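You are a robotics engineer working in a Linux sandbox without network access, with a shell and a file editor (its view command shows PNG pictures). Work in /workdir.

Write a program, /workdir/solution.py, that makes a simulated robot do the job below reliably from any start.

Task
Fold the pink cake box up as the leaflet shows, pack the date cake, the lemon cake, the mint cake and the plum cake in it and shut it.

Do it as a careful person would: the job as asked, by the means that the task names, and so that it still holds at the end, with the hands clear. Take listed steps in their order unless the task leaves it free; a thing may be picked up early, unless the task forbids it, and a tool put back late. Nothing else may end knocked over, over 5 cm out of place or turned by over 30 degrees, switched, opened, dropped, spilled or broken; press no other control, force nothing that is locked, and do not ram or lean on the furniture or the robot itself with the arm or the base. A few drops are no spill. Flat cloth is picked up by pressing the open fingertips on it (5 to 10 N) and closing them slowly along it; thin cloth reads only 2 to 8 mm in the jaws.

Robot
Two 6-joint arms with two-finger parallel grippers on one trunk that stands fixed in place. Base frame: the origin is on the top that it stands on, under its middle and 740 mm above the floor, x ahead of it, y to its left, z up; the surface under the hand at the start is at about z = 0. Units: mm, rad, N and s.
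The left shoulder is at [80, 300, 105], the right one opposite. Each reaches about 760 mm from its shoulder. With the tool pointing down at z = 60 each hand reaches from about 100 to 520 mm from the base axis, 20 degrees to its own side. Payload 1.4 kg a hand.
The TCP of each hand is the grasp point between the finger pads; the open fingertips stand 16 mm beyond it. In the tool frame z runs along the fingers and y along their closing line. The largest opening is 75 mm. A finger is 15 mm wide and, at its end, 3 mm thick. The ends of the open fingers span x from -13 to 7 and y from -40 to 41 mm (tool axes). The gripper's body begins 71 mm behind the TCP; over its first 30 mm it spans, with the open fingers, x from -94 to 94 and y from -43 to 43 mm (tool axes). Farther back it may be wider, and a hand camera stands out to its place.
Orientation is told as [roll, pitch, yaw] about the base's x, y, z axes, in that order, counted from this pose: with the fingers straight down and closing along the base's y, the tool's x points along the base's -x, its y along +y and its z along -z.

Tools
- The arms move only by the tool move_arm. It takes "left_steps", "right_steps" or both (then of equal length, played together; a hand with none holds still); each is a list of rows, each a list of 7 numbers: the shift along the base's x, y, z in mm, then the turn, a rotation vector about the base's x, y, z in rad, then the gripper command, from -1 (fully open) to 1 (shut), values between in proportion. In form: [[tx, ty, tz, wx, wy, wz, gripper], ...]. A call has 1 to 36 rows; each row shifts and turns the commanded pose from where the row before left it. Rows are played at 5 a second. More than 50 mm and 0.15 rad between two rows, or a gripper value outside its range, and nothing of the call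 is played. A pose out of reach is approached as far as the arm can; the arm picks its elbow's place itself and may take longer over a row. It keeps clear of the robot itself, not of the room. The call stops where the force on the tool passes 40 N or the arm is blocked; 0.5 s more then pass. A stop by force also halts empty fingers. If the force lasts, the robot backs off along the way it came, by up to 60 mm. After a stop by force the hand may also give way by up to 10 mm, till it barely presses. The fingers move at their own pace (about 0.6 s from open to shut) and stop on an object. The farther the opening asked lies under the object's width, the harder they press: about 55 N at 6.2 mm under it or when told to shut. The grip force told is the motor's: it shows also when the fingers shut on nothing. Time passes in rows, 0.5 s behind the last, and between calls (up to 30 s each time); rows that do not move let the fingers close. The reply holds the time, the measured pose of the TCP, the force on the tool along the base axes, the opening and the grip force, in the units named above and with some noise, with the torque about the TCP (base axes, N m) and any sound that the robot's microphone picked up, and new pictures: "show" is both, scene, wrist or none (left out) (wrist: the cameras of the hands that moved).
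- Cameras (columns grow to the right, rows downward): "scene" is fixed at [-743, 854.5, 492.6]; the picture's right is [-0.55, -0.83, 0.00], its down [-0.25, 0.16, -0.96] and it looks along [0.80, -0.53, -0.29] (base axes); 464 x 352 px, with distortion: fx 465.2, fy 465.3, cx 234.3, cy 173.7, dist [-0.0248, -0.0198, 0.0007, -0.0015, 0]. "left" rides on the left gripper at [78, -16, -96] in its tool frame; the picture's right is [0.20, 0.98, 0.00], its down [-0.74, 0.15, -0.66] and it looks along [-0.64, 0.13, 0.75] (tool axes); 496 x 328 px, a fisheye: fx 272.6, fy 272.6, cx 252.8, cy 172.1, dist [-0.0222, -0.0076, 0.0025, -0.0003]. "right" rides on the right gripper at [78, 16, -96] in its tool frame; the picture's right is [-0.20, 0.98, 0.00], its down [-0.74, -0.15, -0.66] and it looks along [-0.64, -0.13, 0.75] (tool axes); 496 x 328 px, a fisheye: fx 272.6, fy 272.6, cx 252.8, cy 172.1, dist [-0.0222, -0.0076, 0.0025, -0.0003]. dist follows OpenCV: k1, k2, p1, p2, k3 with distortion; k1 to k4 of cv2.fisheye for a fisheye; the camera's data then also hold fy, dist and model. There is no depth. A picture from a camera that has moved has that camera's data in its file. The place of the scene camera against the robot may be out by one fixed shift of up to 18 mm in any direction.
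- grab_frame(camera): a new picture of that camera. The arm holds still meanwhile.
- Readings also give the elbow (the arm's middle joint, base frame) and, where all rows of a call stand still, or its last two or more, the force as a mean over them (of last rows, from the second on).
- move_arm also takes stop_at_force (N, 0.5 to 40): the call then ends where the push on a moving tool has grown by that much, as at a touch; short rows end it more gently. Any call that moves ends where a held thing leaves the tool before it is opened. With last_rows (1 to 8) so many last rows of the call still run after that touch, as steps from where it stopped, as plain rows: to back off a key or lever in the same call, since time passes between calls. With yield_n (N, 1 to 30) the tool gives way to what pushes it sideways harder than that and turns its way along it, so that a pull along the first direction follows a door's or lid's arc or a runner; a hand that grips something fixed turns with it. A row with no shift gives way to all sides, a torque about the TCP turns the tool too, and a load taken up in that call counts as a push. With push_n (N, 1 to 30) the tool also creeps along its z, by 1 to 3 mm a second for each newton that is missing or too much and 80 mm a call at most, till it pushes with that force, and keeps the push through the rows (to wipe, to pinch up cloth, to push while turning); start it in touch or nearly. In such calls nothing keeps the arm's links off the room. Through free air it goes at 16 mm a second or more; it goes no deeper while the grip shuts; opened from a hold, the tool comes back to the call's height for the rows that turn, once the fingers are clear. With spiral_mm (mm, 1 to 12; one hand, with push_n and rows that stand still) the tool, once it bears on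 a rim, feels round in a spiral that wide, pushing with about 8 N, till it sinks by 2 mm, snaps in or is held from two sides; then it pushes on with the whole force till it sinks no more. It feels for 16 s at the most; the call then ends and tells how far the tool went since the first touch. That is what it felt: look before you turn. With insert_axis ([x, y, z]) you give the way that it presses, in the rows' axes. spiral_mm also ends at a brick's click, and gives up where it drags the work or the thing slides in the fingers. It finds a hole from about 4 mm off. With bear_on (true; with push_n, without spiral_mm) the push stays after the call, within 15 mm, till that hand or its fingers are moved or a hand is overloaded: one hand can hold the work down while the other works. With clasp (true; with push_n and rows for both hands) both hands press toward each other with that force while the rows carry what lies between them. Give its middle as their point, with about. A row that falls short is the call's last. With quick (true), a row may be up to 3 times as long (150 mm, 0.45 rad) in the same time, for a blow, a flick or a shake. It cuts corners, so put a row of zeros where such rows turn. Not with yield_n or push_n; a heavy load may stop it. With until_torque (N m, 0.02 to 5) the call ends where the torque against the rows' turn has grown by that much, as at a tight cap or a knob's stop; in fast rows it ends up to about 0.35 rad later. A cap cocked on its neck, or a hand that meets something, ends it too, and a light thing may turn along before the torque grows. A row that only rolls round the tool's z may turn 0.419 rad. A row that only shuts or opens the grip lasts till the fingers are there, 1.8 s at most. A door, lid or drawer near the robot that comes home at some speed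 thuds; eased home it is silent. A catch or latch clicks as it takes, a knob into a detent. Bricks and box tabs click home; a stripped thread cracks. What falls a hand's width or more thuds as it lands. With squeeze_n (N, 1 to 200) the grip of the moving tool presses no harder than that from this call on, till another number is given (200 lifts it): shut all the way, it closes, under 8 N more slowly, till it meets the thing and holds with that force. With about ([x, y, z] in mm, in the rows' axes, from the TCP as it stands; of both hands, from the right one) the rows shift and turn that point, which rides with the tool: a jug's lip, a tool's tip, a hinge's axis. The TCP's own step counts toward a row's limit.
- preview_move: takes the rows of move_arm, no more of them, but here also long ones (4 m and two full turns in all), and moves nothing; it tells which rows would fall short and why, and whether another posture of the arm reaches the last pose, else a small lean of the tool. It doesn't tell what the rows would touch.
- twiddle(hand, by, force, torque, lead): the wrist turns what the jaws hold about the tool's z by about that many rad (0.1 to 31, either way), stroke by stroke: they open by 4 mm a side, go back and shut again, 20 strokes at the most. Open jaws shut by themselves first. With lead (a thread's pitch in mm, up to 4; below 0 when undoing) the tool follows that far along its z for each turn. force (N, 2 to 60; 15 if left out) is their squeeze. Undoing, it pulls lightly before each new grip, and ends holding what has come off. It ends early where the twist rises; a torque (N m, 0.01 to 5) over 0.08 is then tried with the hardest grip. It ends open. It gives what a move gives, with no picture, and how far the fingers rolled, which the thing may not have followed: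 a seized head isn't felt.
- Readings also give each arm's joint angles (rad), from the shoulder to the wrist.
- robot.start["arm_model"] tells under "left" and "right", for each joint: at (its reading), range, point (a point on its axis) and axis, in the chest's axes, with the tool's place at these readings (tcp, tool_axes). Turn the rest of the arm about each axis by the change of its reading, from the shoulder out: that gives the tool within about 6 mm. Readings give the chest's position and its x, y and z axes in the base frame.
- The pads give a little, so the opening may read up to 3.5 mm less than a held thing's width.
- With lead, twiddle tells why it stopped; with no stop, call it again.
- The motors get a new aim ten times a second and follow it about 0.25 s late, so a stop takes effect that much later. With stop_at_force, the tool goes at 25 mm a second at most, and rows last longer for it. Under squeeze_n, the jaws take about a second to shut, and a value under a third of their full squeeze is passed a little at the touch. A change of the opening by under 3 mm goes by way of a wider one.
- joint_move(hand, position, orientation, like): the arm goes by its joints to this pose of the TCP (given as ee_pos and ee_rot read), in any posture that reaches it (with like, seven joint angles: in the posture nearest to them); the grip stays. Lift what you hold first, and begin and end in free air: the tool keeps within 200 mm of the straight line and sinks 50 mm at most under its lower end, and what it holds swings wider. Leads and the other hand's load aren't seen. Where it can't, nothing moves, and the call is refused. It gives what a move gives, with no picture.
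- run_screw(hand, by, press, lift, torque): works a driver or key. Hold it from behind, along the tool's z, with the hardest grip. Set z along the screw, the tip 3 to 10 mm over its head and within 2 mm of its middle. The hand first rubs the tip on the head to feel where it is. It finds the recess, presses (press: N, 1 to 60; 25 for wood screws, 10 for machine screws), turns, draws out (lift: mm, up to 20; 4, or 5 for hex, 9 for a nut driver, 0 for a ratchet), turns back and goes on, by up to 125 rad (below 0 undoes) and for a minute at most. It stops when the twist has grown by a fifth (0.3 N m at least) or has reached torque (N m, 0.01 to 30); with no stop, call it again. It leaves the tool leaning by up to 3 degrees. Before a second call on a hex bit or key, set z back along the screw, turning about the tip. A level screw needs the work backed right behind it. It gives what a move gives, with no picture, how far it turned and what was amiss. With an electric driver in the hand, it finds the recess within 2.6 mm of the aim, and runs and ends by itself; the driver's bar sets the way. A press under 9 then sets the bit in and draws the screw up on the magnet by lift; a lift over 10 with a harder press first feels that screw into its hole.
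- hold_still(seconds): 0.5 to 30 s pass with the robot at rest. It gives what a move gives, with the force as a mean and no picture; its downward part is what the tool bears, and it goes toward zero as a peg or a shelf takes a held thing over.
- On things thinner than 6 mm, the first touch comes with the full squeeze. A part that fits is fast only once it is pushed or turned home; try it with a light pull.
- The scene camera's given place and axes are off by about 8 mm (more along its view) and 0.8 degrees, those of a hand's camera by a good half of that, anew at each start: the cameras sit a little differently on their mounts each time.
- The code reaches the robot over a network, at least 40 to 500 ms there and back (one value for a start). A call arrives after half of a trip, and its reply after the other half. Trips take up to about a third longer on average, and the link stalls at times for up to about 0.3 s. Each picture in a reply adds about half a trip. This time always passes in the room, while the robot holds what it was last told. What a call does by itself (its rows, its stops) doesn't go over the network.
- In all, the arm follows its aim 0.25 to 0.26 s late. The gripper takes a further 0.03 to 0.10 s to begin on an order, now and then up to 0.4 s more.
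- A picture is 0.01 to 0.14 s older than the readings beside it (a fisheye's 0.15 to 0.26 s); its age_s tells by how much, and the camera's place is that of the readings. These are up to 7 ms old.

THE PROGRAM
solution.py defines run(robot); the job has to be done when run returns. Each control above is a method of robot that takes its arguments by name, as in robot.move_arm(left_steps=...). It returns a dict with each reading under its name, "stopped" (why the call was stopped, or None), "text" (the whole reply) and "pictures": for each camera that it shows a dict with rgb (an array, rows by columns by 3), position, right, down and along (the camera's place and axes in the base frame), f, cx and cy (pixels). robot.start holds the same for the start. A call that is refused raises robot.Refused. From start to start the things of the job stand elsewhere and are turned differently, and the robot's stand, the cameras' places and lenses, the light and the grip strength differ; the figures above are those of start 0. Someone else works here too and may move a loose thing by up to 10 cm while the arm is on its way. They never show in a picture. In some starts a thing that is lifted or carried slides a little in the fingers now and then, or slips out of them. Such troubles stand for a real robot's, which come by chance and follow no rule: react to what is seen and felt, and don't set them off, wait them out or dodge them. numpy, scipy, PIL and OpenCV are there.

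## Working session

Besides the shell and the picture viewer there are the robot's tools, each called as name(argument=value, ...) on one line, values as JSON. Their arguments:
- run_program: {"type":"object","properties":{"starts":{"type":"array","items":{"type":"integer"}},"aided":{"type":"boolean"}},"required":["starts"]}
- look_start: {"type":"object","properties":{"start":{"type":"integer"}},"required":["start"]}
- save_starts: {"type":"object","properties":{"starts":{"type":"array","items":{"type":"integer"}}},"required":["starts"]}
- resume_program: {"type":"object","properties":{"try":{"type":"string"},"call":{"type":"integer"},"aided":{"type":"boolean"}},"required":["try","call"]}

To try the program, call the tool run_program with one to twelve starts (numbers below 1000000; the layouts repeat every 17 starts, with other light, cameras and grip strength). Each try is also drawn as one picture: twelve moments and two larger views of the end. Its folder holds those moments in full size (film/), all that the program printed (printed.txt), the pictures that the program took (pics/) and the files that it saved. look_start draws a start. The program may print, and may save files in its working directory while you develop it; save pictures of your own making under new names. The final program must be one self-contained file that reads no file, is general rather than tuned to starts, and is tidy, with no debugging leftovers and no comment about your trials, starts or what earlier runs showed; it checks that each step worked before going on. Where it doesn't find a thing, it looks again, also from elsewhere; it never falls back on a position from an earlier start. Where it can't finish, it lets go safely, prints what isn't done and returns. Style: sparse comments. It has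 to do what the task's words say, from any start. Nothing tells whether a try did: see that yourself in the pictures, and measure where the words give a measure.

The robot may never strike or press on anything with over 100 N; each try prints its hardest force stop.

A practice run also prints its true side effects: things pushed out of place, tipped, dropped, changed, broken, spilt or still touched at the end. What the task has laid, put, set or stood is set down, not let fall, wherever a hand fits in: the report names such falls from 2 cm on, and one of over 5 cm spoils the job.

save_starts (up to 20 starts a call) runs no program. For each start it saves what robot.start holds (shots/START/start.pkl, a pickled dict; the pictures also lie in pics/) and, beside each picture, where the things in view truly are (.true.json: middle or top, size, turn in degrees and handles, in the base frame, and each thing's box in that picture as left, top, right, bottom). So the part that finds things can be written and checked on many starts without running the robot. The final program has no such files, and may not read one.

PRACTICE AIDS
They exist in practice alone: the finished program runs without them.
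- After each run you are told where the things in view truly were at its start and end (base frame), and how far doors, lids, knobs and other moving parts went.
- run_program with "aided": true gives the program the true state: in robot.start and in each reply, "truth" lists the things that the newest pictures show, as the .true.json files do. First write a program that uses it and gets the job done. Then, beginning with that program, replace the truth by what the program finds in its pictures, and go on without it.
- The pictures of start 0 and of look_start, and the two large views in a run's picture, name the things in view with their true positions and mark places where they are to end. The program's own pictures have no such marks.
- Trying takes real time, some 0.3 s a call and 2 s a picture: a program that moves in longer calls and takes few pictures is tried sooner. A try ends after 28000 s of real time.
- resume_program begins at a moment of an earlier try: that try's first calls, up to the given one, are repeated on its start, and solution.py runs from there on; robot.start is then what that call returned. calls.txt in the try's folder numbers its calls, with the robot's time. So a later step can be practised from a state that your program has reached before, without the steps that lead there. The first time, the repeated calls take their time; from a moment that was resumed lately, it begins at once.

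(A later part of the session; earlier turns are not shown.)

run_program(starts=[391,376,377,378,380,382,384,385,389,390])

```text
start 391: the program ran to its end; ended at 1437 s after 451 calls; force stops 0; side effects: none; picture: runs/139_start391/film.png
truly, at the start (base frame, mm): pink cake box middle [216.0, 151.0, 2.0], turned 114.0 degrees; date cake middle [523.0, 265.0, 20.0], turned -136.0 degrees; lemon cake middle [455.0, 206.0, 20.0], turned -140.0 degrees; mint cake middle [513.0, 138.0, 20.0], turned -136.0 degrees; plum cake middle [582.0, 196.0, 20.0], turned -148.0 degrees; pink cake box inner wall middle [366.0, 219.0, 2.0], turned to 0.0 degrees (shut 90.0, open 0.0); cake box leaflet middle [375.0, -181.0, 133.0], turned 167.0 degrees; pink cake box wall top middle [342.0, 208.0, 2.0], turned to -0.0 degrees (shut 90.0, open 0.0); pink cake box right front ear middle [275.0, 294.0, 2.0], turned to -0.0 degrees (shut 90.0, open 0.0); pink cake box front wall middle [317.0, 197.0, 2.0], turned to -0.0 degrees (shut 90.0, open 0.0); cake board middle [518.0, 201.0, 5.0], turned -140.0 degrees; pink cake box left front ear middle [362.0, 102.0, 2.0], turned to -0.0 degrees (shut 90.0, open 0.0); pink cake box right side middle [172.0, 248.0, 2.0], turned to 0.0 degrees (shut 90.0, open 0.0); pink cake box left side middle [259.0, 55.0, 2.0], turned to 0.0 degrees (shut 90.0, open 0.0); pink cake box right back ear middle [72.0, 202.0, 2.0], turned to 0.0 degrees (shut 90.0, open 0.0); pink cake box left back ear middle [159.0, 10.0, 2.0], turned to 0.0 degrees (shut 90.0, open 0.0)
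truly, at the end (base frame, mm): pink cake box middle [378.0, 64.0, 2.0], turned 36.0 degrees; mint cake middle [366.0, 15.0, 14.0], turned 37.0 degrees; plum cake middle [329.0, 71.0, 14.0], turned 39.0 degrees; pink cake box back wall middle [327.0, 135.0, 26.0], turned to 88.1 degrees (shut 90.0, open 0.0); pink cake box left back ear middle [285.0, 99.0, 26.0], turned to 90.0 degrees (shut 90.0, open 0.0); pink cake box lid middle [374.0, 70.0, 46.0], turned to 94.1 degrees (shut 90.0, open 0.0); pink cake box left side middle [313.0, 16.0, 26.0], turned to 89.6 degrees (shut 90.0, open 0.0); pink cake box left lid wing middle [315.0, 23.0, 28.0], turned to 95.1 degrees (shut 90.0, open 0.0); pink cake box right side middle [444.0, 113.0, 26.0], turned to 89.6 degrees (shut 90.0, open 0.0); pink cake box left front ear middle [385.0, -34.0, 26.0], turned to 89.6 degrees (shut 90.0, open 0.0); cake board middle [519.0, 202.0, 5.0], turned -139.0 degrees; pink cake box lid flap middle [423.0, 4.0, 24.0], turned to 85.8 degrees (shut 90.0, open 0.0); pink cake box wall top middle [428.0, -3.0, 50.0], turned to 85.5 degrees (shut 90.0, open 0.0); pink cake box inner wall middle [426.0, 0.0, 26.0], turned to 93.6 degrees (shut 90.0, open 0.0); pink cake box front wall middle [430.0, -6.0, 26.0], turned to 89.4 degrees (shut 90.0, open 0.0); cake box leaflet middle [396.0, -200.0, 133.0], turned 170.0 degrees
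truly, parts that move: pink cake box inner wall turns from 90 (shut) to 0 (open) degrees: 0 at the start, 0 to 110.8 on the way, 93.6 at the end; pink cake box wall top turns from 90 (shut) to 0 (open) degrees: -0 at the start, -0.6 to 98.1 on the way, 85.5 at the end; pink cake box right front ear turns from 90 (shut) to 0 (open) degrees: -0 at the start, -2.7 to 124.8 on the way, 89.6 at the end; pink cake box front wall turns from 90 (shut) to 0 (open) degrees: -0 at the start, -9.3 to 91.4 on the way, 89.4 at the end; pink cake box left front ear turns from 90 (shut) to 0 (open) degrees: -0 at the start, -1.2 to 125.1 on the way, 89.6 at the end; pink cake box right side turns from 90 (shut) to 0 (open) degrees: 0 at the start, 0 to 135.7 on the way, 89.6 at the end; pink cake box left side turns from 90 (shut) to 0 (open) degrees: 0 at the start, 0 to 134.8 on the way, 89.6 at the end; pink cake box right back ear turns from 90 (shut) to 0 (open) degrees: 0 at the start, -2.7 to 148.9 on the way, 89.5 at the end

start 376: the program ran to its end; ended at 1373 s after 471 calls; force stops 0; side effects: none; picture: runs/139_start376/film.png
truly, at the start (base frame, mm): pink cake box middle [257.0, 213.0, 2.0], turned 95.0 degrees; date cake middle [646.0, 188.0, 20.0], turned -128.0 degrees; pink cake box inside top [255.0, 212.0, 3.0], turned 95.0 degrees; lemon cake middle [587.0, 121.0, 20.0], turned -132.0 degrees; mint cake middle [654.0, 61.0, 20.0], turned -128.0 degrees; plum cake middle [714.0, 129.0, 20.0], turned -140.0 degrees; pink cake box right front ear middle [359.0, 328.0, 2.0], turned to -0.0 degrees (shut 90.0, open 0.0); pink cake box wall top middle [394.0, 226.0, 2.0], turned to -0.0 degrees (shut 90.0, open 0.0); pink cake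 box inner wall middle [421.0, 228.0, 2.0], turned to 0.0 degrees (shut 90.0, open 0.0); pink cake box front wall middle [367.0, 223.0, 2.0], turned to -0.0 degrees (shut 90.0, open 0.0); pink cake box right side middle [247.0, 318.0, 2.0], turned to 0.0 degrees (shut 90.0, open 0.0); cake box leaflet middle [503.0, -147.0, 133.0], turned 176.0 degrees; pink cake box left front ear middle [379.0, 118.0, 2.0], turned to -0.0 degrees (shut 90.0, open 0.0); pink cake box left side middle [267.0, 107.0, 2.0], turned to 0.0 degrees (shut 90.0, open 0.0); pink cake box right back ear middle [137.0, 307.0, 2.0], turned to 0.0 degrees (shut 90.0, open 0.0); pink cake box back wall middle [147.0, 202.0, 2.0], turned to -0.0 degrees (shut 90.0, open 0.0)
truly, at the end (base frame, mm): pink cake box middle [234.0, 210.0, 2.0], turned 173.0 degrees; pink cake box inside top [234.0, 208.0, 3.0], turned 173.0 degrees; pink cake box wall top middle [244.0, 293.0, 50.0], turned to 90.8 degrees (shut 90.0, open 0.0); pink cake box front wall middle [245.0, 296.0, 26.0], turned to 89.4 degrees (shut 90.0, open 0.0); pink cake box inner wall middle [244.0, 289.0, 26.0], turned to 88.3 degrees (shut 90.0, open 0.0); pink cake box lid flap middle [243.0, 285.0, 25.0], turned to 85.5 degrees (shut 90.0, open 0.0); pink cake box back wall middle [224.0, 123.0, 26.0], turned to 87.5 degrees (shut 90.0, open 0.0); pink cake box lid middle [233.0, 203.0, 47.0], turned to 94.2 degrees (shut 90.0, open 0.0); pink cake box left side middle [315.0, 200.0, 26.0], turned to 89.6 degrees (shut 90.0, open 0.0); pink cake box left lid wing middle [307.0, 197.0, 29.0], turned to 99.3 degrees (shut 90.0, open 0.0); pink cake box right side middle [153.0, 220.0, 26.0], turned to 89.6 degrees (shut 90.0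, open 0.0); cake box leaflet middle [506.0, -152.0, 133.0], turned 177.0 degrees
truly, parts that move: pink cake box right front ear turns from 90 (shut) to 0 (open) degrees: -0 at the start, -0 to 124.5 on the way, 89.6 at the end; pink cake box wall top turns from 90 (shut) to 0 (open) degrees: -0 at the start, -0.2 to 97.9 on the way, 90.8 at the end; pink cake box inner wall turns from 90 (shut) to 0 (open) degrees: 0 at the start, 0 to 106.9 on the way, 88.3 at the end; pink cake box front wall turns from 90 (shut) to 0 (open) degrees: -0 at the start, -3.5 to 91.1 on the way, 89.4 at the end; pink cake box right side turns from 90 (shut) to 0 (open) degrees: 0 at the start, 0 to 131.6 on the way, 89.6 at the end; pink cake box left front ear turns from 90 (shut) to 0 (open) degrees: -0 at the start, -1.9 to 124.5 on the way, 89.6 at the end; pink cake box left side turns from 90 (shut) to 0 (open) degrees: 0 at the start, 0 to 135.3 on the way, 89.6 at the end; pink cake box right back ear turns from 90 (shut) to 0 (open) degrees: 0 at the start, 0 to 161.1 on the way, 89.5 at the end

start 377: the program ran to its end; ended at 1152 s after 414 calls; force stops 0; side effects: none; picture: runs/139_start377/film.png
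truly, at the start (base frame, mm): pink cake box middle [346.0, -94.0, 2.0], turned 36.0 degrees; pink cake box inside top [345.0, -92.0, 3.0], turned 36.0 degrees; mint cake middle [636.0, -386.0, 20.0], turned -72.0 degrees; plum cake middle [615.0, -299.0, 20.0], turned -84.0 degrees; pink cake box right lid wing middle [295.0, 140.0, 2.0], turned to 0.0 degrees (shut 90.0, open 0.0); cake box leaflet middle [311.0, -592.0, 133.0], turned 129.0 degrees; pink cake box right back ear middle [367.0, 57.0, 2.0], turned to 0.0 degrees (shut 90.0, open 0.0); pink cake box lid flap middle [160.0, 163.0, 2.0], turned to 0.0 degrees (shut 90.0, open 0.0); pink cake box lid middle [219.0, 81.0, 2.0], turned to -0.0 degrees (shut 90.0, open 0.0); pink cake box back wall middle [281.0, -4.0, 2.0], turned to -0.0 degrees (shut 90.0, open 0.0); pink cake box right side middle [432.0, -32.0, 2.0], turned to 0.0 degrees (shut 90.0, open 0.0); pink cake box left lid wing middle [140.0, 28.0, 2.0], turned to 0.0 degrees (shut 90.0, open 0.0); pink cake box left back ear middle [196.0, -66.0, 2.0], turned to 0.0 degrees (shut 90.0, open 0.0); pink cake box right front ear middle [497.0, -123.0, 2.0], turned to -0.0 degrees (shut 90.0, open 0.0)
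truly, at the end (base frame, mm): pink cake box back wall middle [306.0, -35.0, 26.0], turned to 88.2 degrees (shut 90.0, open 0.0); pink cake box wall top middle [430.0, -153.0, 50.0], turned to 89.8 degrees (shut 90.0, open 0.0); pink cake box left lid wing middle [314.0, -148.0, 28.0], turned to 92.7 degrees (shut 90.0, open 0.0); pink cake box lid middle [365.0, -91.0, 46.0], turned to 94.1 degrees (shut 90.0, open 0.0); pink cake box front wall middle [432.0, -155.0, 26.0], turned to 89.4 degrees (shut 90.0, open 0.0); pink cake box inner wall middle [427.0, -150.0, 26.0], turned to 89.4 degrees (shut 90.0, open 0.0); pink cake box left side middle [313.0, -155.0, 26.0], turned to 89.6 degrees (shut 90.0, open 0.0); pink cake box lid flap middle [424.0, -147.0, 23.0], turned to 85.8 degrees (shut 90.0, open 0.0); pink cake box right lid wing middle [419.0, -38.0, 28.0], turned to 93.6 degrees (shut 90.0, open 0.0); pink cake box right side middle [426.0, -36.0, 26.0], turned to 89.6 degrees (shut 90.0, open 0.0); cake board middle [582.0, -353.0, 5.0], turned -76.0 degrees; cake box leaflet middle [311.0, -592.0, 133.0], turned 129.0 degrees
truly, parts that move: pink cake box right lid wing turns from 90 (shut) to 0 (open) degrees: 0 at the start, 0 to 158.8 on the way, 93.6 at the end; pink cake box right back ear turns from 90 (shut) to 0 (open) degrees: 0 at the start, -1.5 to 162.3 on the way, 89.9 at the end; pink cake box lid flap turns from 90 (shut) to 0 (open) degrees: 0 at the start, 0 to 130.9 on the way, 85.8 at the end; pink cake box lid turns from 90 (shut) to 0 (open) degrees: -0 at the start, -0.8 to 94.1 on the way, 94.1 at the end; pink cake box back wall turns from 90 (shut) to 0 (open) degrees: -0 at the start, -0.8 to 90.6 on the way, 88.2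 at the end; pink cake box right side turns from 90 (shut) to 0 (open) degrees: 0 at the start, 0 to 135.1 on the way, 89.6 at the end; pink cake box left lid wing turns from 90 (shut) to 0 (open) degrees: 0 at the start, 0 to 162.2 on the way, 92.7 at the end; pink cake box left back ear turns from 90 (shut) to 0 (open) degrees: 0 at the start, -3.1 to 162.6 on the way, 89.9 at the end

start 378: the program ran to its end; ended at 1279 s after 447 calls; force stops 0; side effects: none; picture: runs/139_start378/film.png
truly, at the start (base frame, mm): pink cake box middle [244.0, 221.0, 2.0], turned 113.0 degrees; date cake middle [619.0, 128.0, 20.0], turned -176.0 degrees; pink cake box inside top [243.0, 221.0, 3.0], turned 113.0 degrees; lemon cake middle [529.0, 128.0, 20.0], turned 180.0 degrees; mint cake middle [529.0, 38.0, 20.0], turned -176.0 degrees; plum cake middle [619.0, 38.0, 20.0], turned 172.0 degrees; pink cake box inner wall middle [396.0, 286.0, 2.0], turned to 0.0 degrees (shut 90.0, open 0.0); pink cake box wall top middle [371.0, 276.0, 2.0], turned to -0.0 degrees (shut 90.0, open 0.0); pink cake box front wall middle [346.0, 265.0, 2.0], turned to -0.0 degrees (shut 90.0, open 0.0); pink cake box right front ear middle [306.0, 363.0, 2.0], turned to -0.0 degrees (shut 90.0, open 0.0); pink cake box left front ear middle [389.0, 169.0, 2.0], turned to -0.0 degrees (shut 90.0, open 0.0); pink cake box right side middle [203.0, 319.0, 2.0], turned to 0.0 degrees (shut 90.0, open 0.0); pink cake box left side middle [286.0, 124.0, 2.0], turned to 0.0 degrees (shut 90.0, open 0.0); cake box leaflet middle [605.0, -155.0, 133.0], turned 177.0 degrees; cake board middle [574.0, 83.0, 5.0], turned 180.0 degrees; pink cake box back wall middle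 [142.0, 178.0, 2.0], turned to -0.0 degrees (shut 90.0, open 0.0)
truly, at the end (base frame, mm): pink cake box middle [344.0, 154.0, 2.0], turned 138.0 degrees; pink cake box inside top [343.0, 153.0, 3.0], turned 138.0 degrees; pink cake box wall top middle [400.0, 216.0, 50.0], turned to 88.7 degrees (shut 90.0, open 0.0); pink cake box right front ear middle [361.0, 251.0, 26.0], turned to 89.6 degrees (shut 90.0, open 0.0); pink cake box front wall middle [402.0, 218.0, 26.0], turned to 89.4 degrees (shut 90.0, open 0.0); pink cake box inner wall middle [398.0, 213.0, 26.0], turned to 90.5 degrees (shut 90.0, open 0.0); pink cake box lid flap middle [395.0, 210.0, 25.0], turned to 85.7 degrees (shut 90.0, open 0.0); pink cake box right side middle [284.0, 209.0, 26.0], turned to 89.6 degrees (shut 90.0, open 0.0); pink cake box right lid wing middle [285.0, 202.0, 29.0], turned to 93.6 degrees (shut 90.0, open 0.0); pink cake box lid middle [339.0, 149.0, 47.0], turned to 94.1 degrees (shut 90.0, open 0.0); pink cake box back wall middle [285.0, 89.0, 26.0], turned to 87.6 degrees (shut 90.0, open 0.0); pink cake box left lid wing middle [396.0, 101.0, 29.0], turned to 99.3 degrees (shut 90.0, open 0.0); pink cake box left side middle [404.0, 99.0, 26.0], turned to 89.6 degrees (shut 90.0, open 0.0); cake board middle [574.0, 87.0, 5.0], turned 179.0 degrees; cake box leaflet middle [605.0, -155.0, 133.0], turned 177.0 degrees
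truly, parts that move: pink cake box inner wall turns from 90 (shut) to 0 (open) degrees: 0 at the start, -0.8 to 108.3 on the way, 90.5 at the end; pink cake box wall top turns from 90 (shut) to 0 (open) degrees: -0 at the start, -0.1 to 98.4 on the way, 88.7 at the end; pink cake box front wall turns from 90 (shut) to 0 (open) degrees: -0 at the start, -2.2 to 90.6 on the way, 89.4 at the end; pink cake box right front ear turns from 90 (shut) to 0 (open) degrees: -0 at the start, -1.5 to 125.8 on the way, 89.6 at the end; pink cake box left front ear turns from 90 (shut) to 0 (open) degrees: -0 at the start, -4.6 to 125.4 on the way, 89.6 at the end; pink cake box right side turns from 90 (shut) to 0 (open) degrees: 0 at the start, 0 to 135.1 on the way, 89.6 at the end; pink cake box left side turns from 90 (shut) to 0 (open) degrees: 0 at the start, 0 to 136.7 on the way, 89.6 at the end; pink cake box back wall turns from 90 (shut) to 0 (open) degrees: -0 at the start, -3.7 to 90.6 on the way, 87.6 at the end

start 380: the program ran to its end; ended at 1463 s after 468 calls; force stops 0; side effects: none; picture: runs/139_start380/film.png
truly, at the start (base frame, mm): pink cake box middle [332.0, 180.0, 2.0], turned 75.0 degrees; date cake middle [695.0, 226.0, 20.0], turned 164.0 degrees; pink cake box inside top [331.0, 180.0, 3.0], turned 75.0 degrees; lemon cake middle [610.0, 256.0, 20.0], turned 160.0 degrees; mint cake middle [580.0, 172.0, 20.0], turned 164.0 degrees; plum cake middle [664.0, 141.0, 20.0], turned 152.0 degrees; pink cake box right side middle [359.0, 282.0, 2.0], turned to 0.0 degrees (shut 90.0, open 0.0); pink cake box right front ear middle [468.0, 253.0, 2.0], turned to -0.0 degrees (shut 90.0, open 0.0); pink cake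 box right back ear middle [253.0, 310.0, 2.0], turned to 0.0 degrees (shut 90.0, open 0.0); pink cake box front wall middle [440.0, 151.0, 2.0], turned to -0.0 degrees (shut 90.0, open 0.0); pink cake box wall top middle [466.0, 144.0, 2.0], turned to -0.0 degrees (shut 90.0, open 0.0); pink cake box inner wall middle [492.0, 138.0, 2.0], turned to 0.0 degrees (shut 90.0, open 0.0); pink cake box back wall middle [225.0, 208.0, 2.0], turned to -0.0 degrees (shut 90.0, open 0.0); pink cake box left side middle [306.0, 77.0, 2.0], turned to 0.0 degrees (shut 90.0, open 0.0); pink cake box left front ear middle [414.0, 49.0, 2.0], turned to -0.0 degrees (shut 90.0, open 0.0); pink cake box right lid wing middle [144.0, 328.0, 2.0], turned to 0.0 degrees (shut 90.0, open 0.0)
truly, at the end (base frame, mm): pink cake box middle [400.0, 144.0, 2.0], turned 110.0 degrees; pink cake box inside top [399.0, 144.0, 3.0], turned 110.0 degrees; pink cake box wall top middle [479.0, 174.0, 49.0], turned to 92.1 degrees (shut 90.0, open 0.0); pink cake box lid flap middle [471.0, 171.0, 27.0], turned to 86.0 degrees (shut 90.0, open 0.0); pink cake box inner wall middle [475.0, 172.0, 26.0], turned to 87.0 degrees (shut 90.0, open 0.0); pink cake box front wall middle [482.0, 175.0, 26.0], turned to 89.4 degrees (shut 90.0, open 0.0); pink cake box right front ear middle [460.0, 223.0, 26.0], turned to 89.6 degrees (shut 90.0, open 0.0); pink cake box lid middle [394.0, 142.0, 48.0], turned to 93.7 degrees (shut 90.0, open 0.0); pink cake box right lid wing middle [370.0, 213.0, 29.0], turned to 96.7 degrees (shut 90.0, open 0.0); pink cake box right side middle [372.0, 221.0, 26.0], turned to 89.6 degrees (shut 90.0, open 0.0); pink cake box left lid wing middle [423.0, 71.0, 29.0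], turned to 92.3 degrees (shut 90.0, open 0.0); pink cake box left side middle [429.0, 68.0, 26.0], turned to 89.6 degrees (shut 90.0, open 0.0); pink cake box back wall middle [318.0, 114.0, 26.0], turned to 87.5 degrees (shut 90.0, open 0.0); cake board middle [637.0, 199.0, 5.0], turned 160.0 degrees; cake box leaflet middle [612.0, -106.0, 133.0], turned 177.0 degrees
truly, parts that move: pink cake box right side turns from 90 (shut) to 0 (open) degrees: 0 at the start, 0 to 134.7 on the way, 89.6 at the end; pink cake box right front ear turns from 90 (shut) to 0 (open) degrees: -0 at the start, -0.9 to 125.4 on the way, 89.6 at the end; pink cake box right back ear turns from 90 (shut) to 0 (open) degrees: 0 at the start, -0.9 to 161.2 on the way, 89.7 at the end; pink cake box front wall turns from 90 (shut) to 0 (open) degrees: -0 at the start, -2 to 90.5 on the way, 89.4 at the end; pink cake box wall top turns from 90 (shut) to 0 (open) degrees: -0 at the start, -0.4 to 97.8 on the way, 92.1 at the end; pink cake box inner wall turns from 90 (shut) to 0 (open) degrees: 0 at the start, -1 to 109.1 on the way, 87 at the end; pink cake box back wall turns from 90 (shut) to 0 (open) degrees: -0 at the start, -2.7 to 90.5 on the way, 87.5 at the end; pink cake box left side turns from 90 (shut) to 0 (open) degrees: 0 at the start, 0 to 147.2 on the way, 89.6 at the end

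start 382: the program ran to its end; ended at 1350 s after 502 calls; force stops 0; side effects: none; picture: runs/139_start382/film.png
truly, at the start (base frame, mm): pink cake box middle [260.0, 208.0, 2.0], turned 112.0 degrees; date cake middle [609.0, 244.0, 20.0], turned -133.0 degrees; pink cake box inside top [258.0, 207.0, 3.0], turned 112.0 degrees; lemon cake middle [543.0, 183.0, 20.0], turned -137.0 degrees; mint cake middle [604.0, 117.0, 20.0], turned -133.0 degrees; plum cake middle [670.0, 178.0, 20.0], turned -145.0 degrees; pink cake box inner wall middle [414.0, 269.0, 2.0], turned to 0.0 degrees (shut 90.0, open 0.0); pink cake box wall top middle [389.0, 259.0, 2.0], turned to -0.0 degrees (shut 90.0, open 0.0); pink cake box front wall middle [363.0, 249.0, 2.0], turned to -0.0 degrees (shut 90.0, open 0.0); pink cake box right front ear middle [326.0, 347.0, 2.0], turned to -0.0 degrees (shut 90.0, open 0.0); cake box leaflet middle [506.0, -169.0, 133.0], turned 169.0 degrees; pink cake box left front ear middle [403.0, 151.0, 2.0], turned to -0.0 degrees (shut 90.0, open 0.0); pink cake box right side middle [221.0, 306.0, 2.0], turned to 0.0 degrees (shut 90.0, open 0.0); pink cake box left side middle [299.0, 110.0, 2.0], turned to 0.0 degrees (shut 90.0, open 0.0); cake board middle [606.0, 180.0, 5.0], turned -137.0 degrees; pink cake box back wall middle [157.0, 167.0, 2.0], turned to -0.0 degrees (shut 90.0, open 0.0)
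truly, at the end (base frame, mm): pink cake box wall top middle [400.0, 214.0, 50.0], turned to 81.3 degrees (shut 90.0, open 0.0); pink cake box back wall middle [289.0, 84.0, 26.0], turned to 87.5 degrees (shut 90.0, open 0.0); pink cake box front wall middle [402.0, 217.0, 26.0], turned to 89.5 degrees (shut 90.0, open 0.0); pink cake box inner wall middle [398.0, 211.0, 27.0], turned to 97.8 degrees (shut 90.0, open 0.0); pink cake box lid flap middle [395.0, 208.0, 29.0], turned to 86.8 degrees (shut 90.0, open 0.0); pink cake box right side middle [284.0, 203.0, 26.0], turned to 89.6 degrees (shut 90.0, open 0.0); pink cake box right lid wing middle [286.0, 196.0, 30.0], turned to 96.5 degrees (shut 90.0, open 0.0); pink cake box lid middle [341.0, 145.0, 49.0], turned to 92.9 degrees (shut 90.0, open 0.0); pink cake box left lid wing middle [401.0, 98.0, 30.0], turned to 94.5 degrees (shut 90.0, open 0.0); pink cake box left side middle [408.0, 97.0, 26.0], turned to 89.6 degrees (shut 90.0, open 0.0); cake board middle [606.0, 180.0, 5.0], turned -137.0 degrees; cake box leaflet middle [506.0, -169.0, 133.0], turned 169.0 degrees
truly, parts that move: pink cake box inner wall turns from 90 (shut) to 0 (open) degrees: 0 at the start, -1 to 106.6 on the way, 97.8 at the end; pink cake box wall top turns from 90 (shut) to 0 (open) degrees: -0 at the start, -0 to 98.3 on the way, 81.3 at the end; pink cake box front wall turns from 90 (shut) to 0 (open) degrees: -0 at the start, -0 to 90.6 on the way, 89.5 at the end; pink cake box right front ear turns from 90 (shut) to 0 (open) degrees: -0 at the start, -0.1 to 126.1 on the way, 89.6 at the end; pink cake box left front ear turns from 90 (shut) to 0 (open) degrees: -0 at the start, -2 to 124.4 on the way, 89.6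 at the end; pink cake box right side turns from 90 (shut) to 0 (open) degrees: 0 at the start, 0 to 134.2 on the way, 89.6 at the end; pink cake box left side turns from 90 (shut) to 0 (open) degrees: 0 at the start, 0 to 135.4 on the way, 89.6 at the end; pink cake box back wall turns from 90 (shut) to 0 (open) degrees: -0 at the start, -2 to 90.5 on the way, 87.5 at the end

start 384: the program ran to its end; ended at 1480 s after 491 calls; force stops 0; side effects: none; picture: runs/139_start384/film.png
truly, at the start (base frame, mm): pink cake box middle [259.0, 211.0, 2.0], turned 121.0 degrees; date cake middle [610.0, 227.0, 20.0], turned -121.0 degrees; pink cake box inside top [258.0, 210.0, 3.0], turned 121.0 degrees; lemon cake middle [558.0, 154.0, 20.0], turned -125.0 degrees; mint cake middle [632.0, 102.0, 20.0], turned -121.0 degrees; plum cake middle [684.0, 175.0, 20.0], turned -133.0 degrees; pink cake box inner wall middle [401.0, 295.0, 2.0], turned to 0.0 degrees (shut 90.0, open 0.0); pink cake box wall top middle [378.0, 282.0, 2.0], turned to -0.0 degrees (shut 90.0, open 0.0); pink cake box front wall middle [355.0, 268.0, 2.0], turned to -0.0 degrees (shut 90.0, open 0.0); cake box leaflet middle [446.0, -161.0, 133.0], turned 176.0 degrees; pink cake box right front ear middle [302.0, 359.0, 2.0], turned to -0.0 degrees (shut 90.0, open 0.0); pink cake box left front ear middle [410.0, 178.0, 2.0], turned to -0.0 degrees (shut 90.0, open 0.0); pink cake box right side middle [205.0, 302.0, 2.0], turned to 0.0 degrees (shut 90.0, open 0.0); pink cake box left side middle [313.0, 120.0, 2.0], turned to 0.0 degrees (shut 90.0, open 0.0); cake board middle [621.0, 165.0, 5.0], turned -125.0 degrees; pink cake box back wall middle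 [164.0, 155.0, 2.0], turned to -0.0 degrees (shut 90.0, open 0.0)
truly, at the end (base frame, mm): pink cake box middle [318.0, 281.0, 2.0], turned 177.0 degrees; pink cake box inside top [318.0, 279.0, 3.0], turned 177.0 degrees; pink cake box wall top middle [322.0, 364.0, 50.0], turned to 90.7 degrees (shut 90.0, open 0.0); pink cake box lid flap middle [322.0, 356.0, 33.0], turned to 87.8 degrees (shut 90.0, open 0.0); pink cake box front wall middle [322.0, 367.0, 26.0], turned to 89.4 degrees (shut 90.0, open 0.0); pink cake box inner wall middle [322.0, 360.0, 26.0], turned to 88.5 degrees (shut 90.0, open 0.0); pink cake box lid middle [318.0, 273.0, 51.0], turned to 91.6 degrees (shut 90.0, open 0.0); pink cake box right lid wing middle [242.0, 281.0, 33.0], turned to 92.8 degrees (shut 90.0, open 0.0); pink cake box right side middle [237.0, 285.0, 26.0], turned to 89.6 degrees (shut 90.0, open 0.0); pink cake box left lid wing middle [395.0, 273.0, 33.0], turned to 89.5 degrees (shut 90.0, open 0.0); pink cake box left side middle [399.0, 277.0, 26.0], turned to 90.4 degrees (shut 90.0, open 0.0); pink cake box back wall middle [314.0, 193.0, 26.0], turned to 87.3 degrees (shut 90.0, open 0.0); cake box leaflet middle [447.0, -161.0, 133.0], turned 176.0 degrees; cake board middle [621.0, 165.0, 5.0], turned -125.0 degrees
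truly, parts that move: pink cake box inner wall turns from 90 (shut) to 0 (open) degrees: 0 at the start, -0.8 to 106.8 on the way, 88.5 at the end; pink cake box wall top turns from 90 (shut) to 0 (open) degrees: -0 at the start, -0 to 98.2 on the way, 90.7 at the end; pink cake box front wall turns from 90 (shut) to 0 (open) degrees: -0 at the start, -0 to 90.6 on the way, 89.4 at the end; pink cake box right front ear turns from 90 (shut) to 0 (open) degrees: -0 at the start, -1.6 to 125.1 on the way, 89.6 at the end; pink cake box left front ear turns from 90 (shut) to 0 (open) degrees: -0 at the start, -1.7 to 125.2 on the way, 89.6 at the end; pink cake box right side turns from 90 (shut) to 0 (open) degrees: 0 at the start, 0 to 135.1 on the way, 89.6 at the end; pink cake box left side turns from 90 (shut) to 0 (open) degrees: 0 at the start, 0 to 135.2 on the way, 90.4 at the end; pink cake box back wall turns from 90 (shut) to 0 (open) degrees: -0 at the start, -3.5 to 90.6 on the way, 87.3 at the end

start 385: the program ran to its end; ended at 1287 s after 394 calls; force stops 4, the hardest at 46 N; side effects: cake box inner is still touched; picture: runs/139_start385/film.png
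truly, at the start (base frame, mm): pink cake box middle [267.0, 225.0, 2.0], turned 101.0 degrees; date cake middle [712.0, 123.0, 20.0], turned 78.0 degrees; pink cake box inside top [265.0, 225.0, 3.0], turned 101.0 degrees; lemon cake middle [737.0, 210.0, 20.0], turned 74.0 degrees; mint cake middle [650.0, 235.0, 20.0], turned 78.0 degrees; plum cake middle [625.0, 149.0, 20.0], turned 66.0 degrees; pink cake box wall top middle [402.0, 251.0, 2.0], turned to -0.0 degrees (shut 90.0, open 0.0); pink cake box inner wall middle [429.0, 256.0, 2.0], turned to 0.0 degrees (shut 90.0, open 0.0); pink cake box front wall middle [375.0, 246.0, 2.0], turned to -0.0 degrees (shut 90.0, open 0.0); pink cake box right front ear middle [357.0, 350.0, 2.0], turned to -0.0 degrees (shut 90.0, open 0.0); pink cake box left front ear middle [397.0, 143.0, 2.0], turned to -0.0 degrees (shut 90.0, open 0.0); pink cake box right side middle [247.0, 329.0, 2.0], turned to 0.0 degrees (shut 90.0, open 0.0); cake box leaflet middle [533.0, -152.0, 133.0], turned -170.0 degrees; pink cake box left side middle [286.0, 122.0, 2.0], turned to 0.0 degrees (shut 90.0, open 0.0); pink cake box back wall middle [158.0, 205.0, 2.0], turned to -0.0 degrees (shut 90.0, open 0.0); pink cake box right back ear middle [139.0, 308.0, 2.0], turned to 0.0 degrees (shut 90.0, open 0.0)
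truly, at the end (base frame, mm): pink cake box middle [257.0, 163.0, 2.0], turned 149.0 degrees; date cake middle [712.0, 123.0, 20.0], turned 78.0 degrees; pink cake box inside top [256.0, 161.0, 3.0], turned 149.0 degrees; lemon cake middle [737.0, 210.0, 20.0], turned 74.0 degrees; mint cake middle [650.0, 235.0, 20.0], turned 78.0 degrees; plum cake middle [625.0, 149.0, 20.0], turned 66.0 degrees; pink cake box inner wall middle [324.0, 275.0, 65.0], turned to 0.2 degrees (shut 90.0, open 0.0); pink cake box wall top middle [319.0, 267.0, 40.0], turned to 23.2 degrees (shut 90.0, open 0.0); pink cake box right front ear middle [249.0, 275.0, 34.0], turned to 72.4 degrees (shut 90.0, open 0.0); pink cake box front wall middle [310.0, 252.0, 19.0], turned to 46.6 degrees (shut 90.0, open 0.0); pink cake box lid flap middle [95.0, -108.0, 31.0], turned to 0.3 degrees (shut 90.0, open 0.0); pink cake box lid middle [147.0, -22.0, 16.0], turned to 4.3 degrees (shut 90.0, open 0.0); pink cake box left lid wing middle [227.0, -74.0, 17.0], turned to 1.2 degrees (shut 90.0, open 0.0); pink cake box left front ear middle [359.0, 209.0, 34.0], turned to 72.2 degrees (shut 90.0, open 0.0); pink cake box right lid wing middle [63.0, 24.0, 17.0], turned to 0.9 degrees (shut 90.0, open 0.0); pink cake box right side middle [180.0, 209.0, 24.0], turned to 69.5 degrees (shut 90.0, open 0.0)
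truly, parts that move: pink cake box wall top turns from 90 (shut) to 0 (open) degrees: -0 at the start, -0.5 to 58.7 on the way, 23.2 at the end; pink cake box inner wall turns from 90 (shut) to 0 (open) degrees: 0 at the start, -4.7 to 5.9 on the way, 0.2 at the end; pink cake box front wall turns from 90 (shut) to 0 (open) degrees: -0 at the start, -5.7 to 94.2 on the way, 46.6 at the end; pink cake box right front ear turns from 90 (shut) to 0 (open) degrees: -0 at the start, -1 to 125 on the way, 72.4 at the end; pink cake box left front ear turns from 90 (shut) to 0 (open) degrees: -0 at the start, -1.3 to 124.6 on the way, 72.2 at the end; pink cake box right side turns from 90 (shut) to 0 (open) degrees: 0 at the start, 0 to 134.7 on the way, 69.5 at the end; pink cake box left side turns from 90 (shut) to 0 (open) degrees: 0 at the start, 0 to 134.9 on the way, 69.4 at the end; pink cake box back wall turns from 90 (shut) to 0 (open) degrees: -0 at the start, -1.6 to 21.3 on the way, 3.9 at the end
Not done: rolling the front wall in, folding the lid's wings and flap up, raising the back wall, packing the cakes, putting the cake board back, shutting the lid (the left arm was stopped in row 10 (left hand): the force on the tool passed its limit at 43 N (the readings are from after the stop); the commanded pose is now the measured one).

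start 389: the program ran to its end; ended at 1462 s after 483 calls; force stops 0; side effects: none; picture: runs/139_start389/film.png
truly, at the start (base frame, mm): pink cake box middle [299.0, 209.0, 2.0], turned 99.0 degrees; date cake middle [778.0, 272.0, 20.0], turned -173.0 degrees; pink cake box inside top [298.0, 209.0, 3.0], turned 99.0 degrees; lemon cake middle [688.0, 267.0, 20.0], turned -177.0 degrees; mint cake middle [692.0, 177.0, 20.0], turned -173.0 degrees; plum cake middle [782.0, 182.0, 20.0], turned 175.0 degrees; pink cake box right front ear middle [394.0, 331.0, 2.0], turned to -0.0 degrees (shut 90.0, open 0.0); pink cake box front wall middle [409.0, 226.0, 2.0], turned to -0.0 degrees (shut 90.0, open 0.0); pink cake box wall top middle [436.0, 231.0, 2.0], turned to -0.0 degrees (shut 90.0, open 0.0); pink cake box inner wall middle [462.0, 235.0, 2.0], turned to 0.0 degrees (shut 90.0, open 0.0); pink cake box right side middle [283.0, 313.0, 2.0], turned to 0.0 degrees (shut 90.0, open 0.0); pink cake box left front ear middle [427.0, 122.0, 2.0], turned to -0.0 degrees (shut 90.0, open 0.0); pink cake box left side middle [316.0, 105.0, 2.0], turned to 0.0 degrees (shut 90.0, open 0.0); pink cake box right back ear middle [174.0, 296.0, 2.0], turned to 0.0 degrees (shut 90.0, open 0.0); pink cake box back wall middle [190.0, 191.0, 2.0], turned to -0.0 degrees (shut 90.0, open 0.0); pink cake box left back ear middle [207.0, 87.0, 2.0], turned to 0.0 degrees (shut 90.0, open 0.0)
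truly, at the end (base frame, mm): pink cake box middle [404.0, 56.0, 2.0], turned 122.0 degrees; pink cake box inside top [402.0, 55.0, 3.0], turned 122.0 degrees; pink cake box back wall middle [330.0, 10.0, 26.0], turned to 88.7 degrees (shut 90.0, open 0.0); pink cake box right back ear middle [305.0, 59.0, 26.0], turned to 91.1 degrees (shut 90.0, open 0.0); pink cake box right side middle [361.0, 125.0, 26.0], turned to 89.6 degrees (shut 90.0, open 0.0); pink cake box right lid wing middle [361.0, 118.0, 28.0], turned to 93.9 degrees (shut 90.0, open 0.0); pink cake box lid middle [399.0, 53.0, 46.0], turned to 93.6 degrees (shut 90.0, open 0.0); pink cake box wall top middle [475.0, 100.0, 50.0], turned to 81.7 degrees (shut 90.0, open 0.0); pink cake box inner wall middle [472.0, 98.0, 27.0], turned to 97.4 degrees (shut 90.0, open 0.0); pink cake box front wall middle [478.0, 102.0, 26.0], turned to 89.5 degrees (shut 90.0, open 0.0); pink cake box left side middle [447.0, -14.0, 26.0], turned to 89.6 degrees (shut 90.0, open 0.0); cake board middle [733.0, 223.0, 5.0], turned -179.0 degrees; cake box leaflet middle [675.0, -134.0, 133.0], turned 174.0 degrees
truly, parts that move: pink cake box right front ear turns from 90 (shut) to 0 (open) degrees: -0 at the start, -25.2 to 125.6 on the way, 89.6 at the end; pink cake box front wall turns from 90 (shut) to 0 (open) degrees: -0 at the start, -5 to 90.5 on the way, 89.5 at the end; pink cake box wall top turns from 90 (shut) to 0 (open) degrees: -0 at the start, -0.3 to 98.2 on the way, 81.7 at the end; pink cake box inner wall turns from 90 (shut) to 0 (open) degrees: 0 at the start, -0.8 to 108.4 on the way, 97.4 at the end; pink cake box right side turns from 90 (shut) to 0 (open) degrees: 0 at the start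, 0 to 145.2 on the way, 89.6 at the end; pink cake box left front ear turns from 90 (shut) to 0 (open) degrees: -0 at the start, -2 to 124.5 on the way, 89.6 at the end; pink cake box left side turns from 90 (shut) to 0 (open) degrees: 0 at the start, 0 to 135.4 on the way, 89.6 at the end; pink cake box right back ear turns from 90 (shut) to 0 (open) degrees: 0 at the start, -25.1 to 162.3 on the way, 91.1 at the end

start 390: the program ran to its end; ended at 1488 s after 536 calls; force stops 0; side effects: none; picture: runs/139_start390/film.png
truly, at the start (base frame, mm): pink cake box middle [359.0, 147.0, 2.0], turned 102.0 degrees; date cake middle [735.0, 186.0, 20.0], turned -138.0 degrees; pink cake box inside top [357.0, 147.0, 3.0], turned 102.0 degrees; lemon cake middle [664.0, 131.0, 20.0], turned -142.0 degrees; mint cake middle [719.0, 60.0, 20.0], turned -138.0 degrees; plum cake middle [790.0, 115.0, 20.0], turned -150.0 degrees; pink cake box right front ear middle [447.0, 273.0, 2.0], turned to -0.0 degrees (shut 90.0, open 0.0); pink cake box right side middle [337.0, 251.0, 2.0], turned to 0.0 degrees (shut 90.0, open 0.0); pink cake box front wall middle [467.0, 169.0, 2.0], turned to -0.0 degrees (shut 90.0, open 0.0); pink cake box wall top middle [494.0, 175.0, 2.0], turned to -0.0 degrees (shut 90.0, open 0.0); pink cake box inner wall middle [520.0, 180.0, 2.0], turned to 0.0 degrees (shut 90.0, open 0.0); pink cake box right back ear middle [229.0, 228.0, 2.0], turned to 0.0 degrees (shut 90.0, open 0.0); cake box leaflet middle [597.0, -164.0, 133.0], turned 173.0 degrees; pink cake box back wall middle [250.0, 125.0, 2.0], turned to -0.0 degrees (shut 90.0, open 0.0); pink cake box left front ear middle [490.0, 66.0,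 2.0], turned to -0.0 degrees (shut 90.0, open 0.0); pink cake box left side middle [380.0, 43.0, 2.0], turned to 0.0 degrees (shut 90.0, open 0.0)
truly, at the end (base frame, mm): pink cake box middle [294.0, 190.0, 2.0], turned 137.0 degrees; pink cake box inside top [293.0, 189.0, 3.0], turned 137.0 degrees; pink cake box wall top middle [351.0, 252.0, 50.0], turned to 88.4 degrees (shut 90.0, open 0.0); pink cake box front wall middle [353.0, 254.0, 26.0], turned to 89.4 degrees (shut 90.0, open 0.0); pink cake box lid flap middle [345.0, 245.0, 23.0], turned to 85.0 degrees (shut 90.0, open 0.0); pink cake box lid middle [289.0, 185.0, 46.0], turned to 94.7 degrees (shut 90.0, open 0.0); pink cake box back wall middle [234.0, 126.0, 26.0], turned to 87.5 degrees (shut 90.0, open 0.0); pink cake box right side middle [234.0, 246.0, 26.0], turned to 89.6 degrees (shut 90.0, open 0.0); pink cake box right lid wing middle [235.0, 239.0, 28.0], turned to 90.7 degrees (shut 90.0, open 0.0); pink cake box right back ear middle [197.0, 166.0, 26.0], turned to 89.6 degrees (shut 90.0, open 0.0); pink cake box left lid wing middle [347.0, 135.0, 28.0], turned to 93.4 degrees (shut 90.0, open 0.0); pink cake box left side middle [354.0, 135.0, 26.0], turned to 89.6 degrees (shut 90.0, open 0.0); cake board middle [722.0, 117.0, 5.0], turned -138.0 degrees
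truly, parts that move: pink cake box right front ear turns from 90 (shut) to 0 (open) degrees: -0 at the start, -0.6 to 124.9 on the way, 89.6 at the end; pink cake box right side turns from 90 (shut) to 0 (open) degrees: 0 at the start, 0 to 134.5 on the way, 89.6 at the end; pink cake box front wall turns from 90 (shut) to 0 (open) degrees: -0 at the start, -0 to 90.6 on the way, 89.4 at the end; pink cake box wall top turns from 90 (shut) to 0 (open) degrees: -0 at the start, -0 to 98.6 on the way, 88.4 at the end; pink cake box inner wall turns from 90 (shut) to 0 (open) degrees: 0 at the start, -1 to 107.3 on the way, 90.8 at the end; pink cake box right back ear turns from 90 (shut) to 0 (open) degrees: 0 at the start, -0.6 to 163.2 on the way, 89.6 at the end; pink cake box back wall turns from 90 (shut) to 0 (open) degrees: -0 at the start, -3.1 to 90.6 on the way, 87.5 at the end; pink cake box left front ear turns from 90 (shut) to 0 (open) degrees: -0 at the start, -1 to 123.9 on the way, 89.6 at the end
```

```bash
cd /workdir; ls runs/139_start385/pics | tail -60 | grep png | tr '\n' ' '; sed -n '160,400p' runs/139_start385/calls.txt | cut -c1-130 | awk 'NR<=5 || /stop/'; cat runs/139_start*/printed.txt | cut -c1-100; cat tools/v.py
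```

```text
344_left.png 346_left.png 348_left.png 350_left.png 354_left.png 356_left.png 358_left.png 361_left.png 378_left.png 380_left.png 382_left.png 384_left.png 386_left.png 388_left.png 395_left.png 397_left.png 399_left.png 401_left.png 403_left.png 405_left.png 411_left.png 414_left.png 416_left.png 418_left.png 420_left.png 424_left.png 426_left.png 428_left.png 430_left.png 432_left.png 160 479.3 s grab_frame
161 487.4 s move_arm
162 488.2 s grab_frame
163 491.9 s move_arm
164 492.6 s grab_frame
Not done: rolling the front wall in, folding the lid's wings and flap up, raising the back wall, pac
"""v.py run start n1 n2 ... : pictures with the posterior overlay (n+'p': prior, n+'r': raw)"""
import sys
exec(open('/workdir/tools/kept.py').read())
def entries(run,start): return {r['n']:r for r in log((run,start)) if r.get('pictures')}
def sight_at(r):
    k=r['keep']; v=View.__new__(View); v.__dict__.update(k['view'])
    s=Sight(v,k['side'],k['q'],k['seat'],75,np.array([[0,0,-500.,1]])); s.range=k['range']; return s
def belief_at(r,which='post'):
    b=Belief(); b.__dict__.update(pickle.loads(r['keep'][which])); FOOT.update(b.feet(b.x)); return b
if __name__=='__main__' and len(sys.argv)>3:
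    E=entries(int(sys.argv[1]),int(sys.argv[2])); ims=[]
    for a in sys.argv[3:]:
        r=E[int(a.strip('pr'))]
        if 'keep' in r and 'post' in r['keep'] and a[-1]!='r': ims.append(overlay(sight_at(r),belief_at(r,'prior' if a[-1]=='p' else 'post'),a))
        else:
            im=bgr(list(r['pictures'].values())[0]['rgb']).astype(float); im=cv2.resize(np.clip(im*150/np.percentile(im.max(-1),70),0,255).astype(np.uint8),(496,328)); cv2.putText(im,a,(3,320),0,.42,(0,255,255),1); ims.append(im)
    ims=[cv2.resize(i,(496,328)) for i in ims]
    sheet(ims,min(len(ims),3 if len(ims)!=4 else 2),k=float(os.environ.get('K',1)))
```

View /workdir/runs/139_start385/film.png

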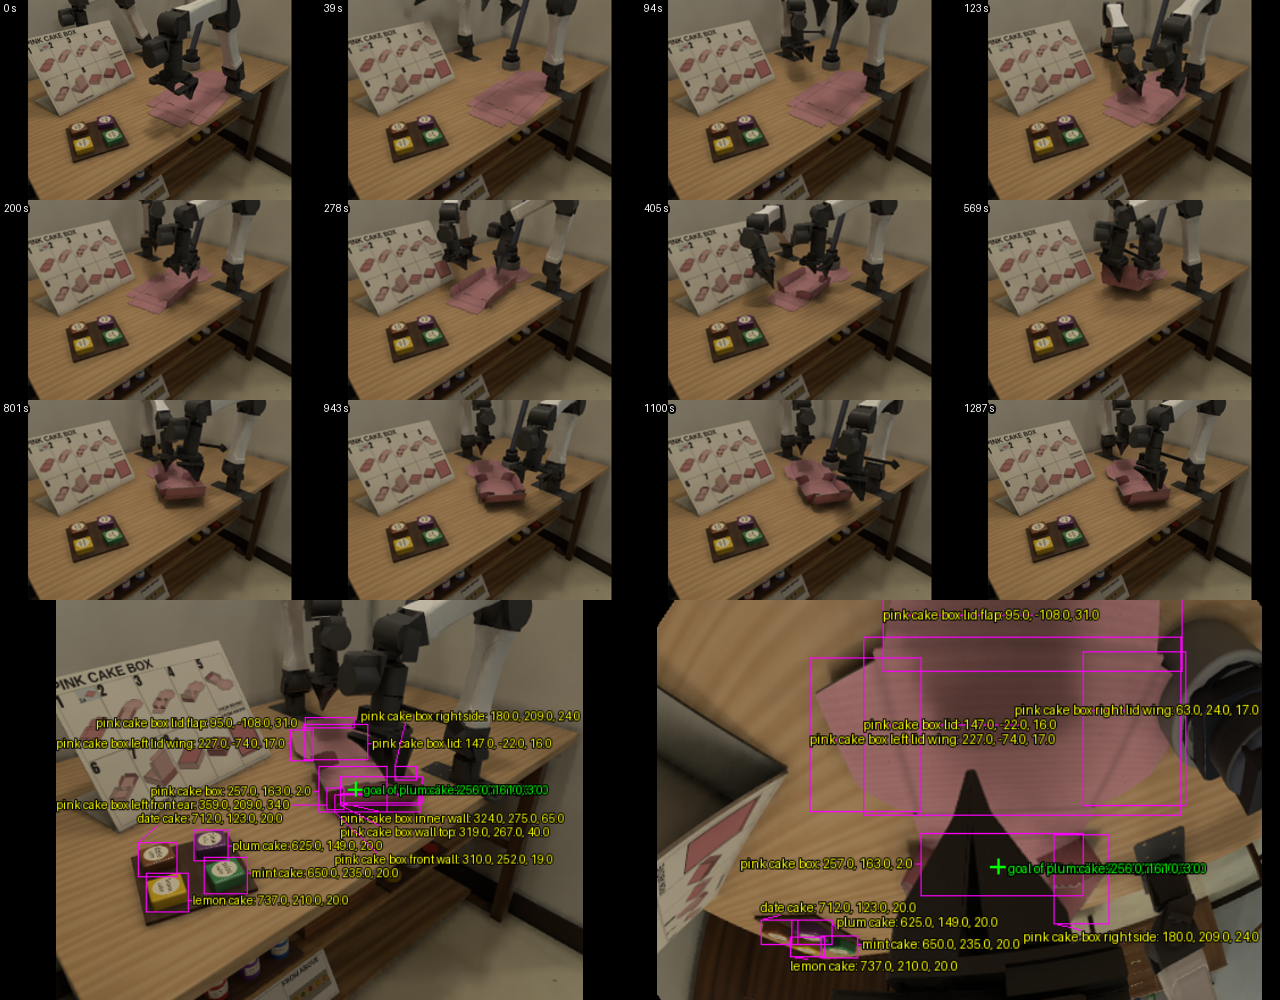

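```bash
cd /workdir && sed -n 138,235p src/ways.py
```

```text
# The front wall's foot and top roll in easily once they keep these angles
BROKEN = vec(9, 26)


def front_edge(front, bend):
    """The inner wall's edge in the front crease's frame."""
    return 1.5 * Z + 47.5 * arc(front)[0] + 7.5 * arc(front + min(bend, 95))[0] + 44 * arc(front + bend)[0]


def crimp_way(flip, pitch, front, bend, depth=24):
    """The jaws draw the inner wall upright, take it and lead it outward or inward, to break whichever crease is still stiff."""
    def held(a, tilt, pull):
        p = front_edge(a, 90 + tilt - a) - depth * arc(90 + tilt)[0] + corner_drop(pitch) * Z
        return way.to(p, -pull * arc(a)[1] - 2 * max(pull, 0) * arc(a)[0], R=lean(-tilt, flip, pitch), speed=10)

    if bend > BROKEN[1]:
        states, taken, leads = [(front, b) for b in range(int(bend) + 15, 76, 15)], front, ((25, 4, -3), (50, 8, -3), (70, 10, -3), (70, 10, -3), (42, 4, 0))
    else:
        states, taken, leads = [(a, max(bend, 14)) for a in range(int(front) + 10, 65, 15)], 90 - max(bend, 14), ((62, 3, 3), (48, 6, 4), *[(34, 8, 5)] * 3, (48, -6, 0))
    lowest = vec(0, 0, 4 + corner_drop(pitch))
    first = np.maximum(front_edge(front, bend) + 14 * Y - 18 * Z, lowest)
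    way = Way(lean(0, flip, pitch), 62, 1 - 2 * flip).to(first + 50 * Z).to(first, speed=20)
    for state in states:
        way.to(np.maximum(front_edge(*state) - 20 * Z, lowest), -2 * Y, speed=12)
    held(taken, 0, -3).to(force=-2 * Y, opening=3).to(force=-2 * Y, shut=True).to().to()
    for lead in leads:
        held(*lead)
    return way.to().to(finger=0, opening=40, shut=False).to().to(way.last['p'] + 50 * Z, speed=25)


def roll_way(flip, pitch, front, bend, depth=24):
    """The inner finger leads the inner wall over and presses it down on the ears."""
    def behind(front, bend):
        out, up = arc(max(front + bend, 85))
        return np.maximum(front_edge(front, bend) - depth * out - 2 * up + 3 * Y + low, (0, -99, 6))

    low = corner_drop(pitch) * Z
    first = behind(front, bend) + 16 * Y
    way = Way(lean(15, flip, pitch), 50, 2 * flip - 1).to(first + 45 * Z).to(first, speed=20)
    for a in np.linspace(front, 86, 4)[1:]:
        way.to(behind(a, bend + 0.3 * (a - front)), -2 * Y, speed=12)
    for y, z, pull, press, opening in (-25, 61, -2, 2, 56), (-24, 52, -1, 6, 52), (-16, 50, 2, 8, 37):
        way.to(vec(0, y, z) + low, (0, pull, -press), R=lean(22, flip, pitch), opening=opening, speed=6)
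    return way


def fork_way(flip, pitch, inward=27):
    """The outer finger sets the front wall upright; then the half open jaws go down over both walls as far as the floor."""
    way = Way(lean(22, flip, pitch), inward + 3, 2 * flip - 1).to((0, -inward, 54), (0, -3, -3), speed=6).to(force=(0, -3, -3))
    way.to((0, -inward, 46), -12 * Z, R=lean(18, flip, pitch), opening=inward + 7).to((0, 1 - inward, 35), -11 * Z, R=lean(10, flip, pitch))
    return way, way[-1:].to((0, -24, 8), -7 * Z, R=lean(0, flip, pitch), opening=27).to((0, -23, 6), -7 * Z)[1:]


def straddle_way(flip, pitch):
    return Way(lean(0, flip, pitch), 44).to((0, -5, 85)).to((0, -7, 18 + corner_drop(pitch)), speed=12)


def pinch_way(flip, pitch, squeeze=6):
    """The jaws close the double wall; then, with a light grip, they stroke the tabs into their slots; then they let go."""
    R, floor = lean(0, flip, pitch), vec(0, -4, 4 + corner_drop(pitch))
    close = Way(R, 27).to(floor + vec(0, -7, 11)).to().to(floor + 11 * Z, shut=True, opening=9, speed=4).to().to()
    stroke = close[-1:].to().to(floor, -2.35 * squeeze * Z, speed=3).to(force=-2.35 * squeeze * Z)
    leave = Way(R, 30).to(floor, -6 * Z).to(force=-3 * Z).to(floor + 75 * Z, speed=20)
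    return close, stroke, leave


def seat_way(flip, pitch):
    """The fingertips press the wall's top level, at three places across it."""
    way = Way(lean(0, flip, pitch), 6).to((0, -5, 85))
    for y in -5, -1.7, 1.5:
        way.to((0, y, 60), speed=20).to((0, y, 50), -4 * Z, speed=5).to(force=-24 * Z).to(force=-24 * Z).to()
    return way.to((0, 0, 85), speed=20)


def front_task(make, angles, panels):
    H = crease('front')
    ways = [make(flip, pitch).placed(H).offered((flip, pitch), abs(pitch + 10) / 10)
            for flip in (0, 1) for pitch in (0, 15, 30, -15, -30)]
    spots = np.vstack([spots_on(panel, 30, 25) for panel in panels])
    return Task(clear_ways(ways, angles, ('front', 'top', 'inner', 'fear+', 'fear-')), [angles, dict(angles, front=90, top=90, inner=0)],
                spots, 2 * X - 14 * Z, np.abs(spots[:, 1]) / 20 + np.clip(-spots[:, 0], 0, 90) / 15)


def wall_grip(name, along, t, flip, pitch):
    """The fingertips' pose when the jaws hold a raised wall from above."""
    return crease(name, along) @ pose((0, -4 * (name == 'front'), 25), lean(t, flip, pitch))


def tilt_way(grip, top):
    """The jaws take a wall and tilt the tray about the back wall's crease, which breaks it; then they set the tray down."""
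    def turn(way, first, last):
        for a in np.linspace(first, last, 9):
            T = turn_about(vec(-86.5, 0, 1.5), -a * DEG * Y) @ grip
            way.to(T[:3, 3], R=rot(-min(a / 4, 3) * DEG * Y) @ T[:3, :3], speed=12)
        return way

    tip = grip[:3, 3]
    there = turn(Way(grip[:3, :3], 50).to(tip + 55 * Z).to(tip, speed=12).to(opening=12).to(shut=True).to().to().to(), 0, top)
```

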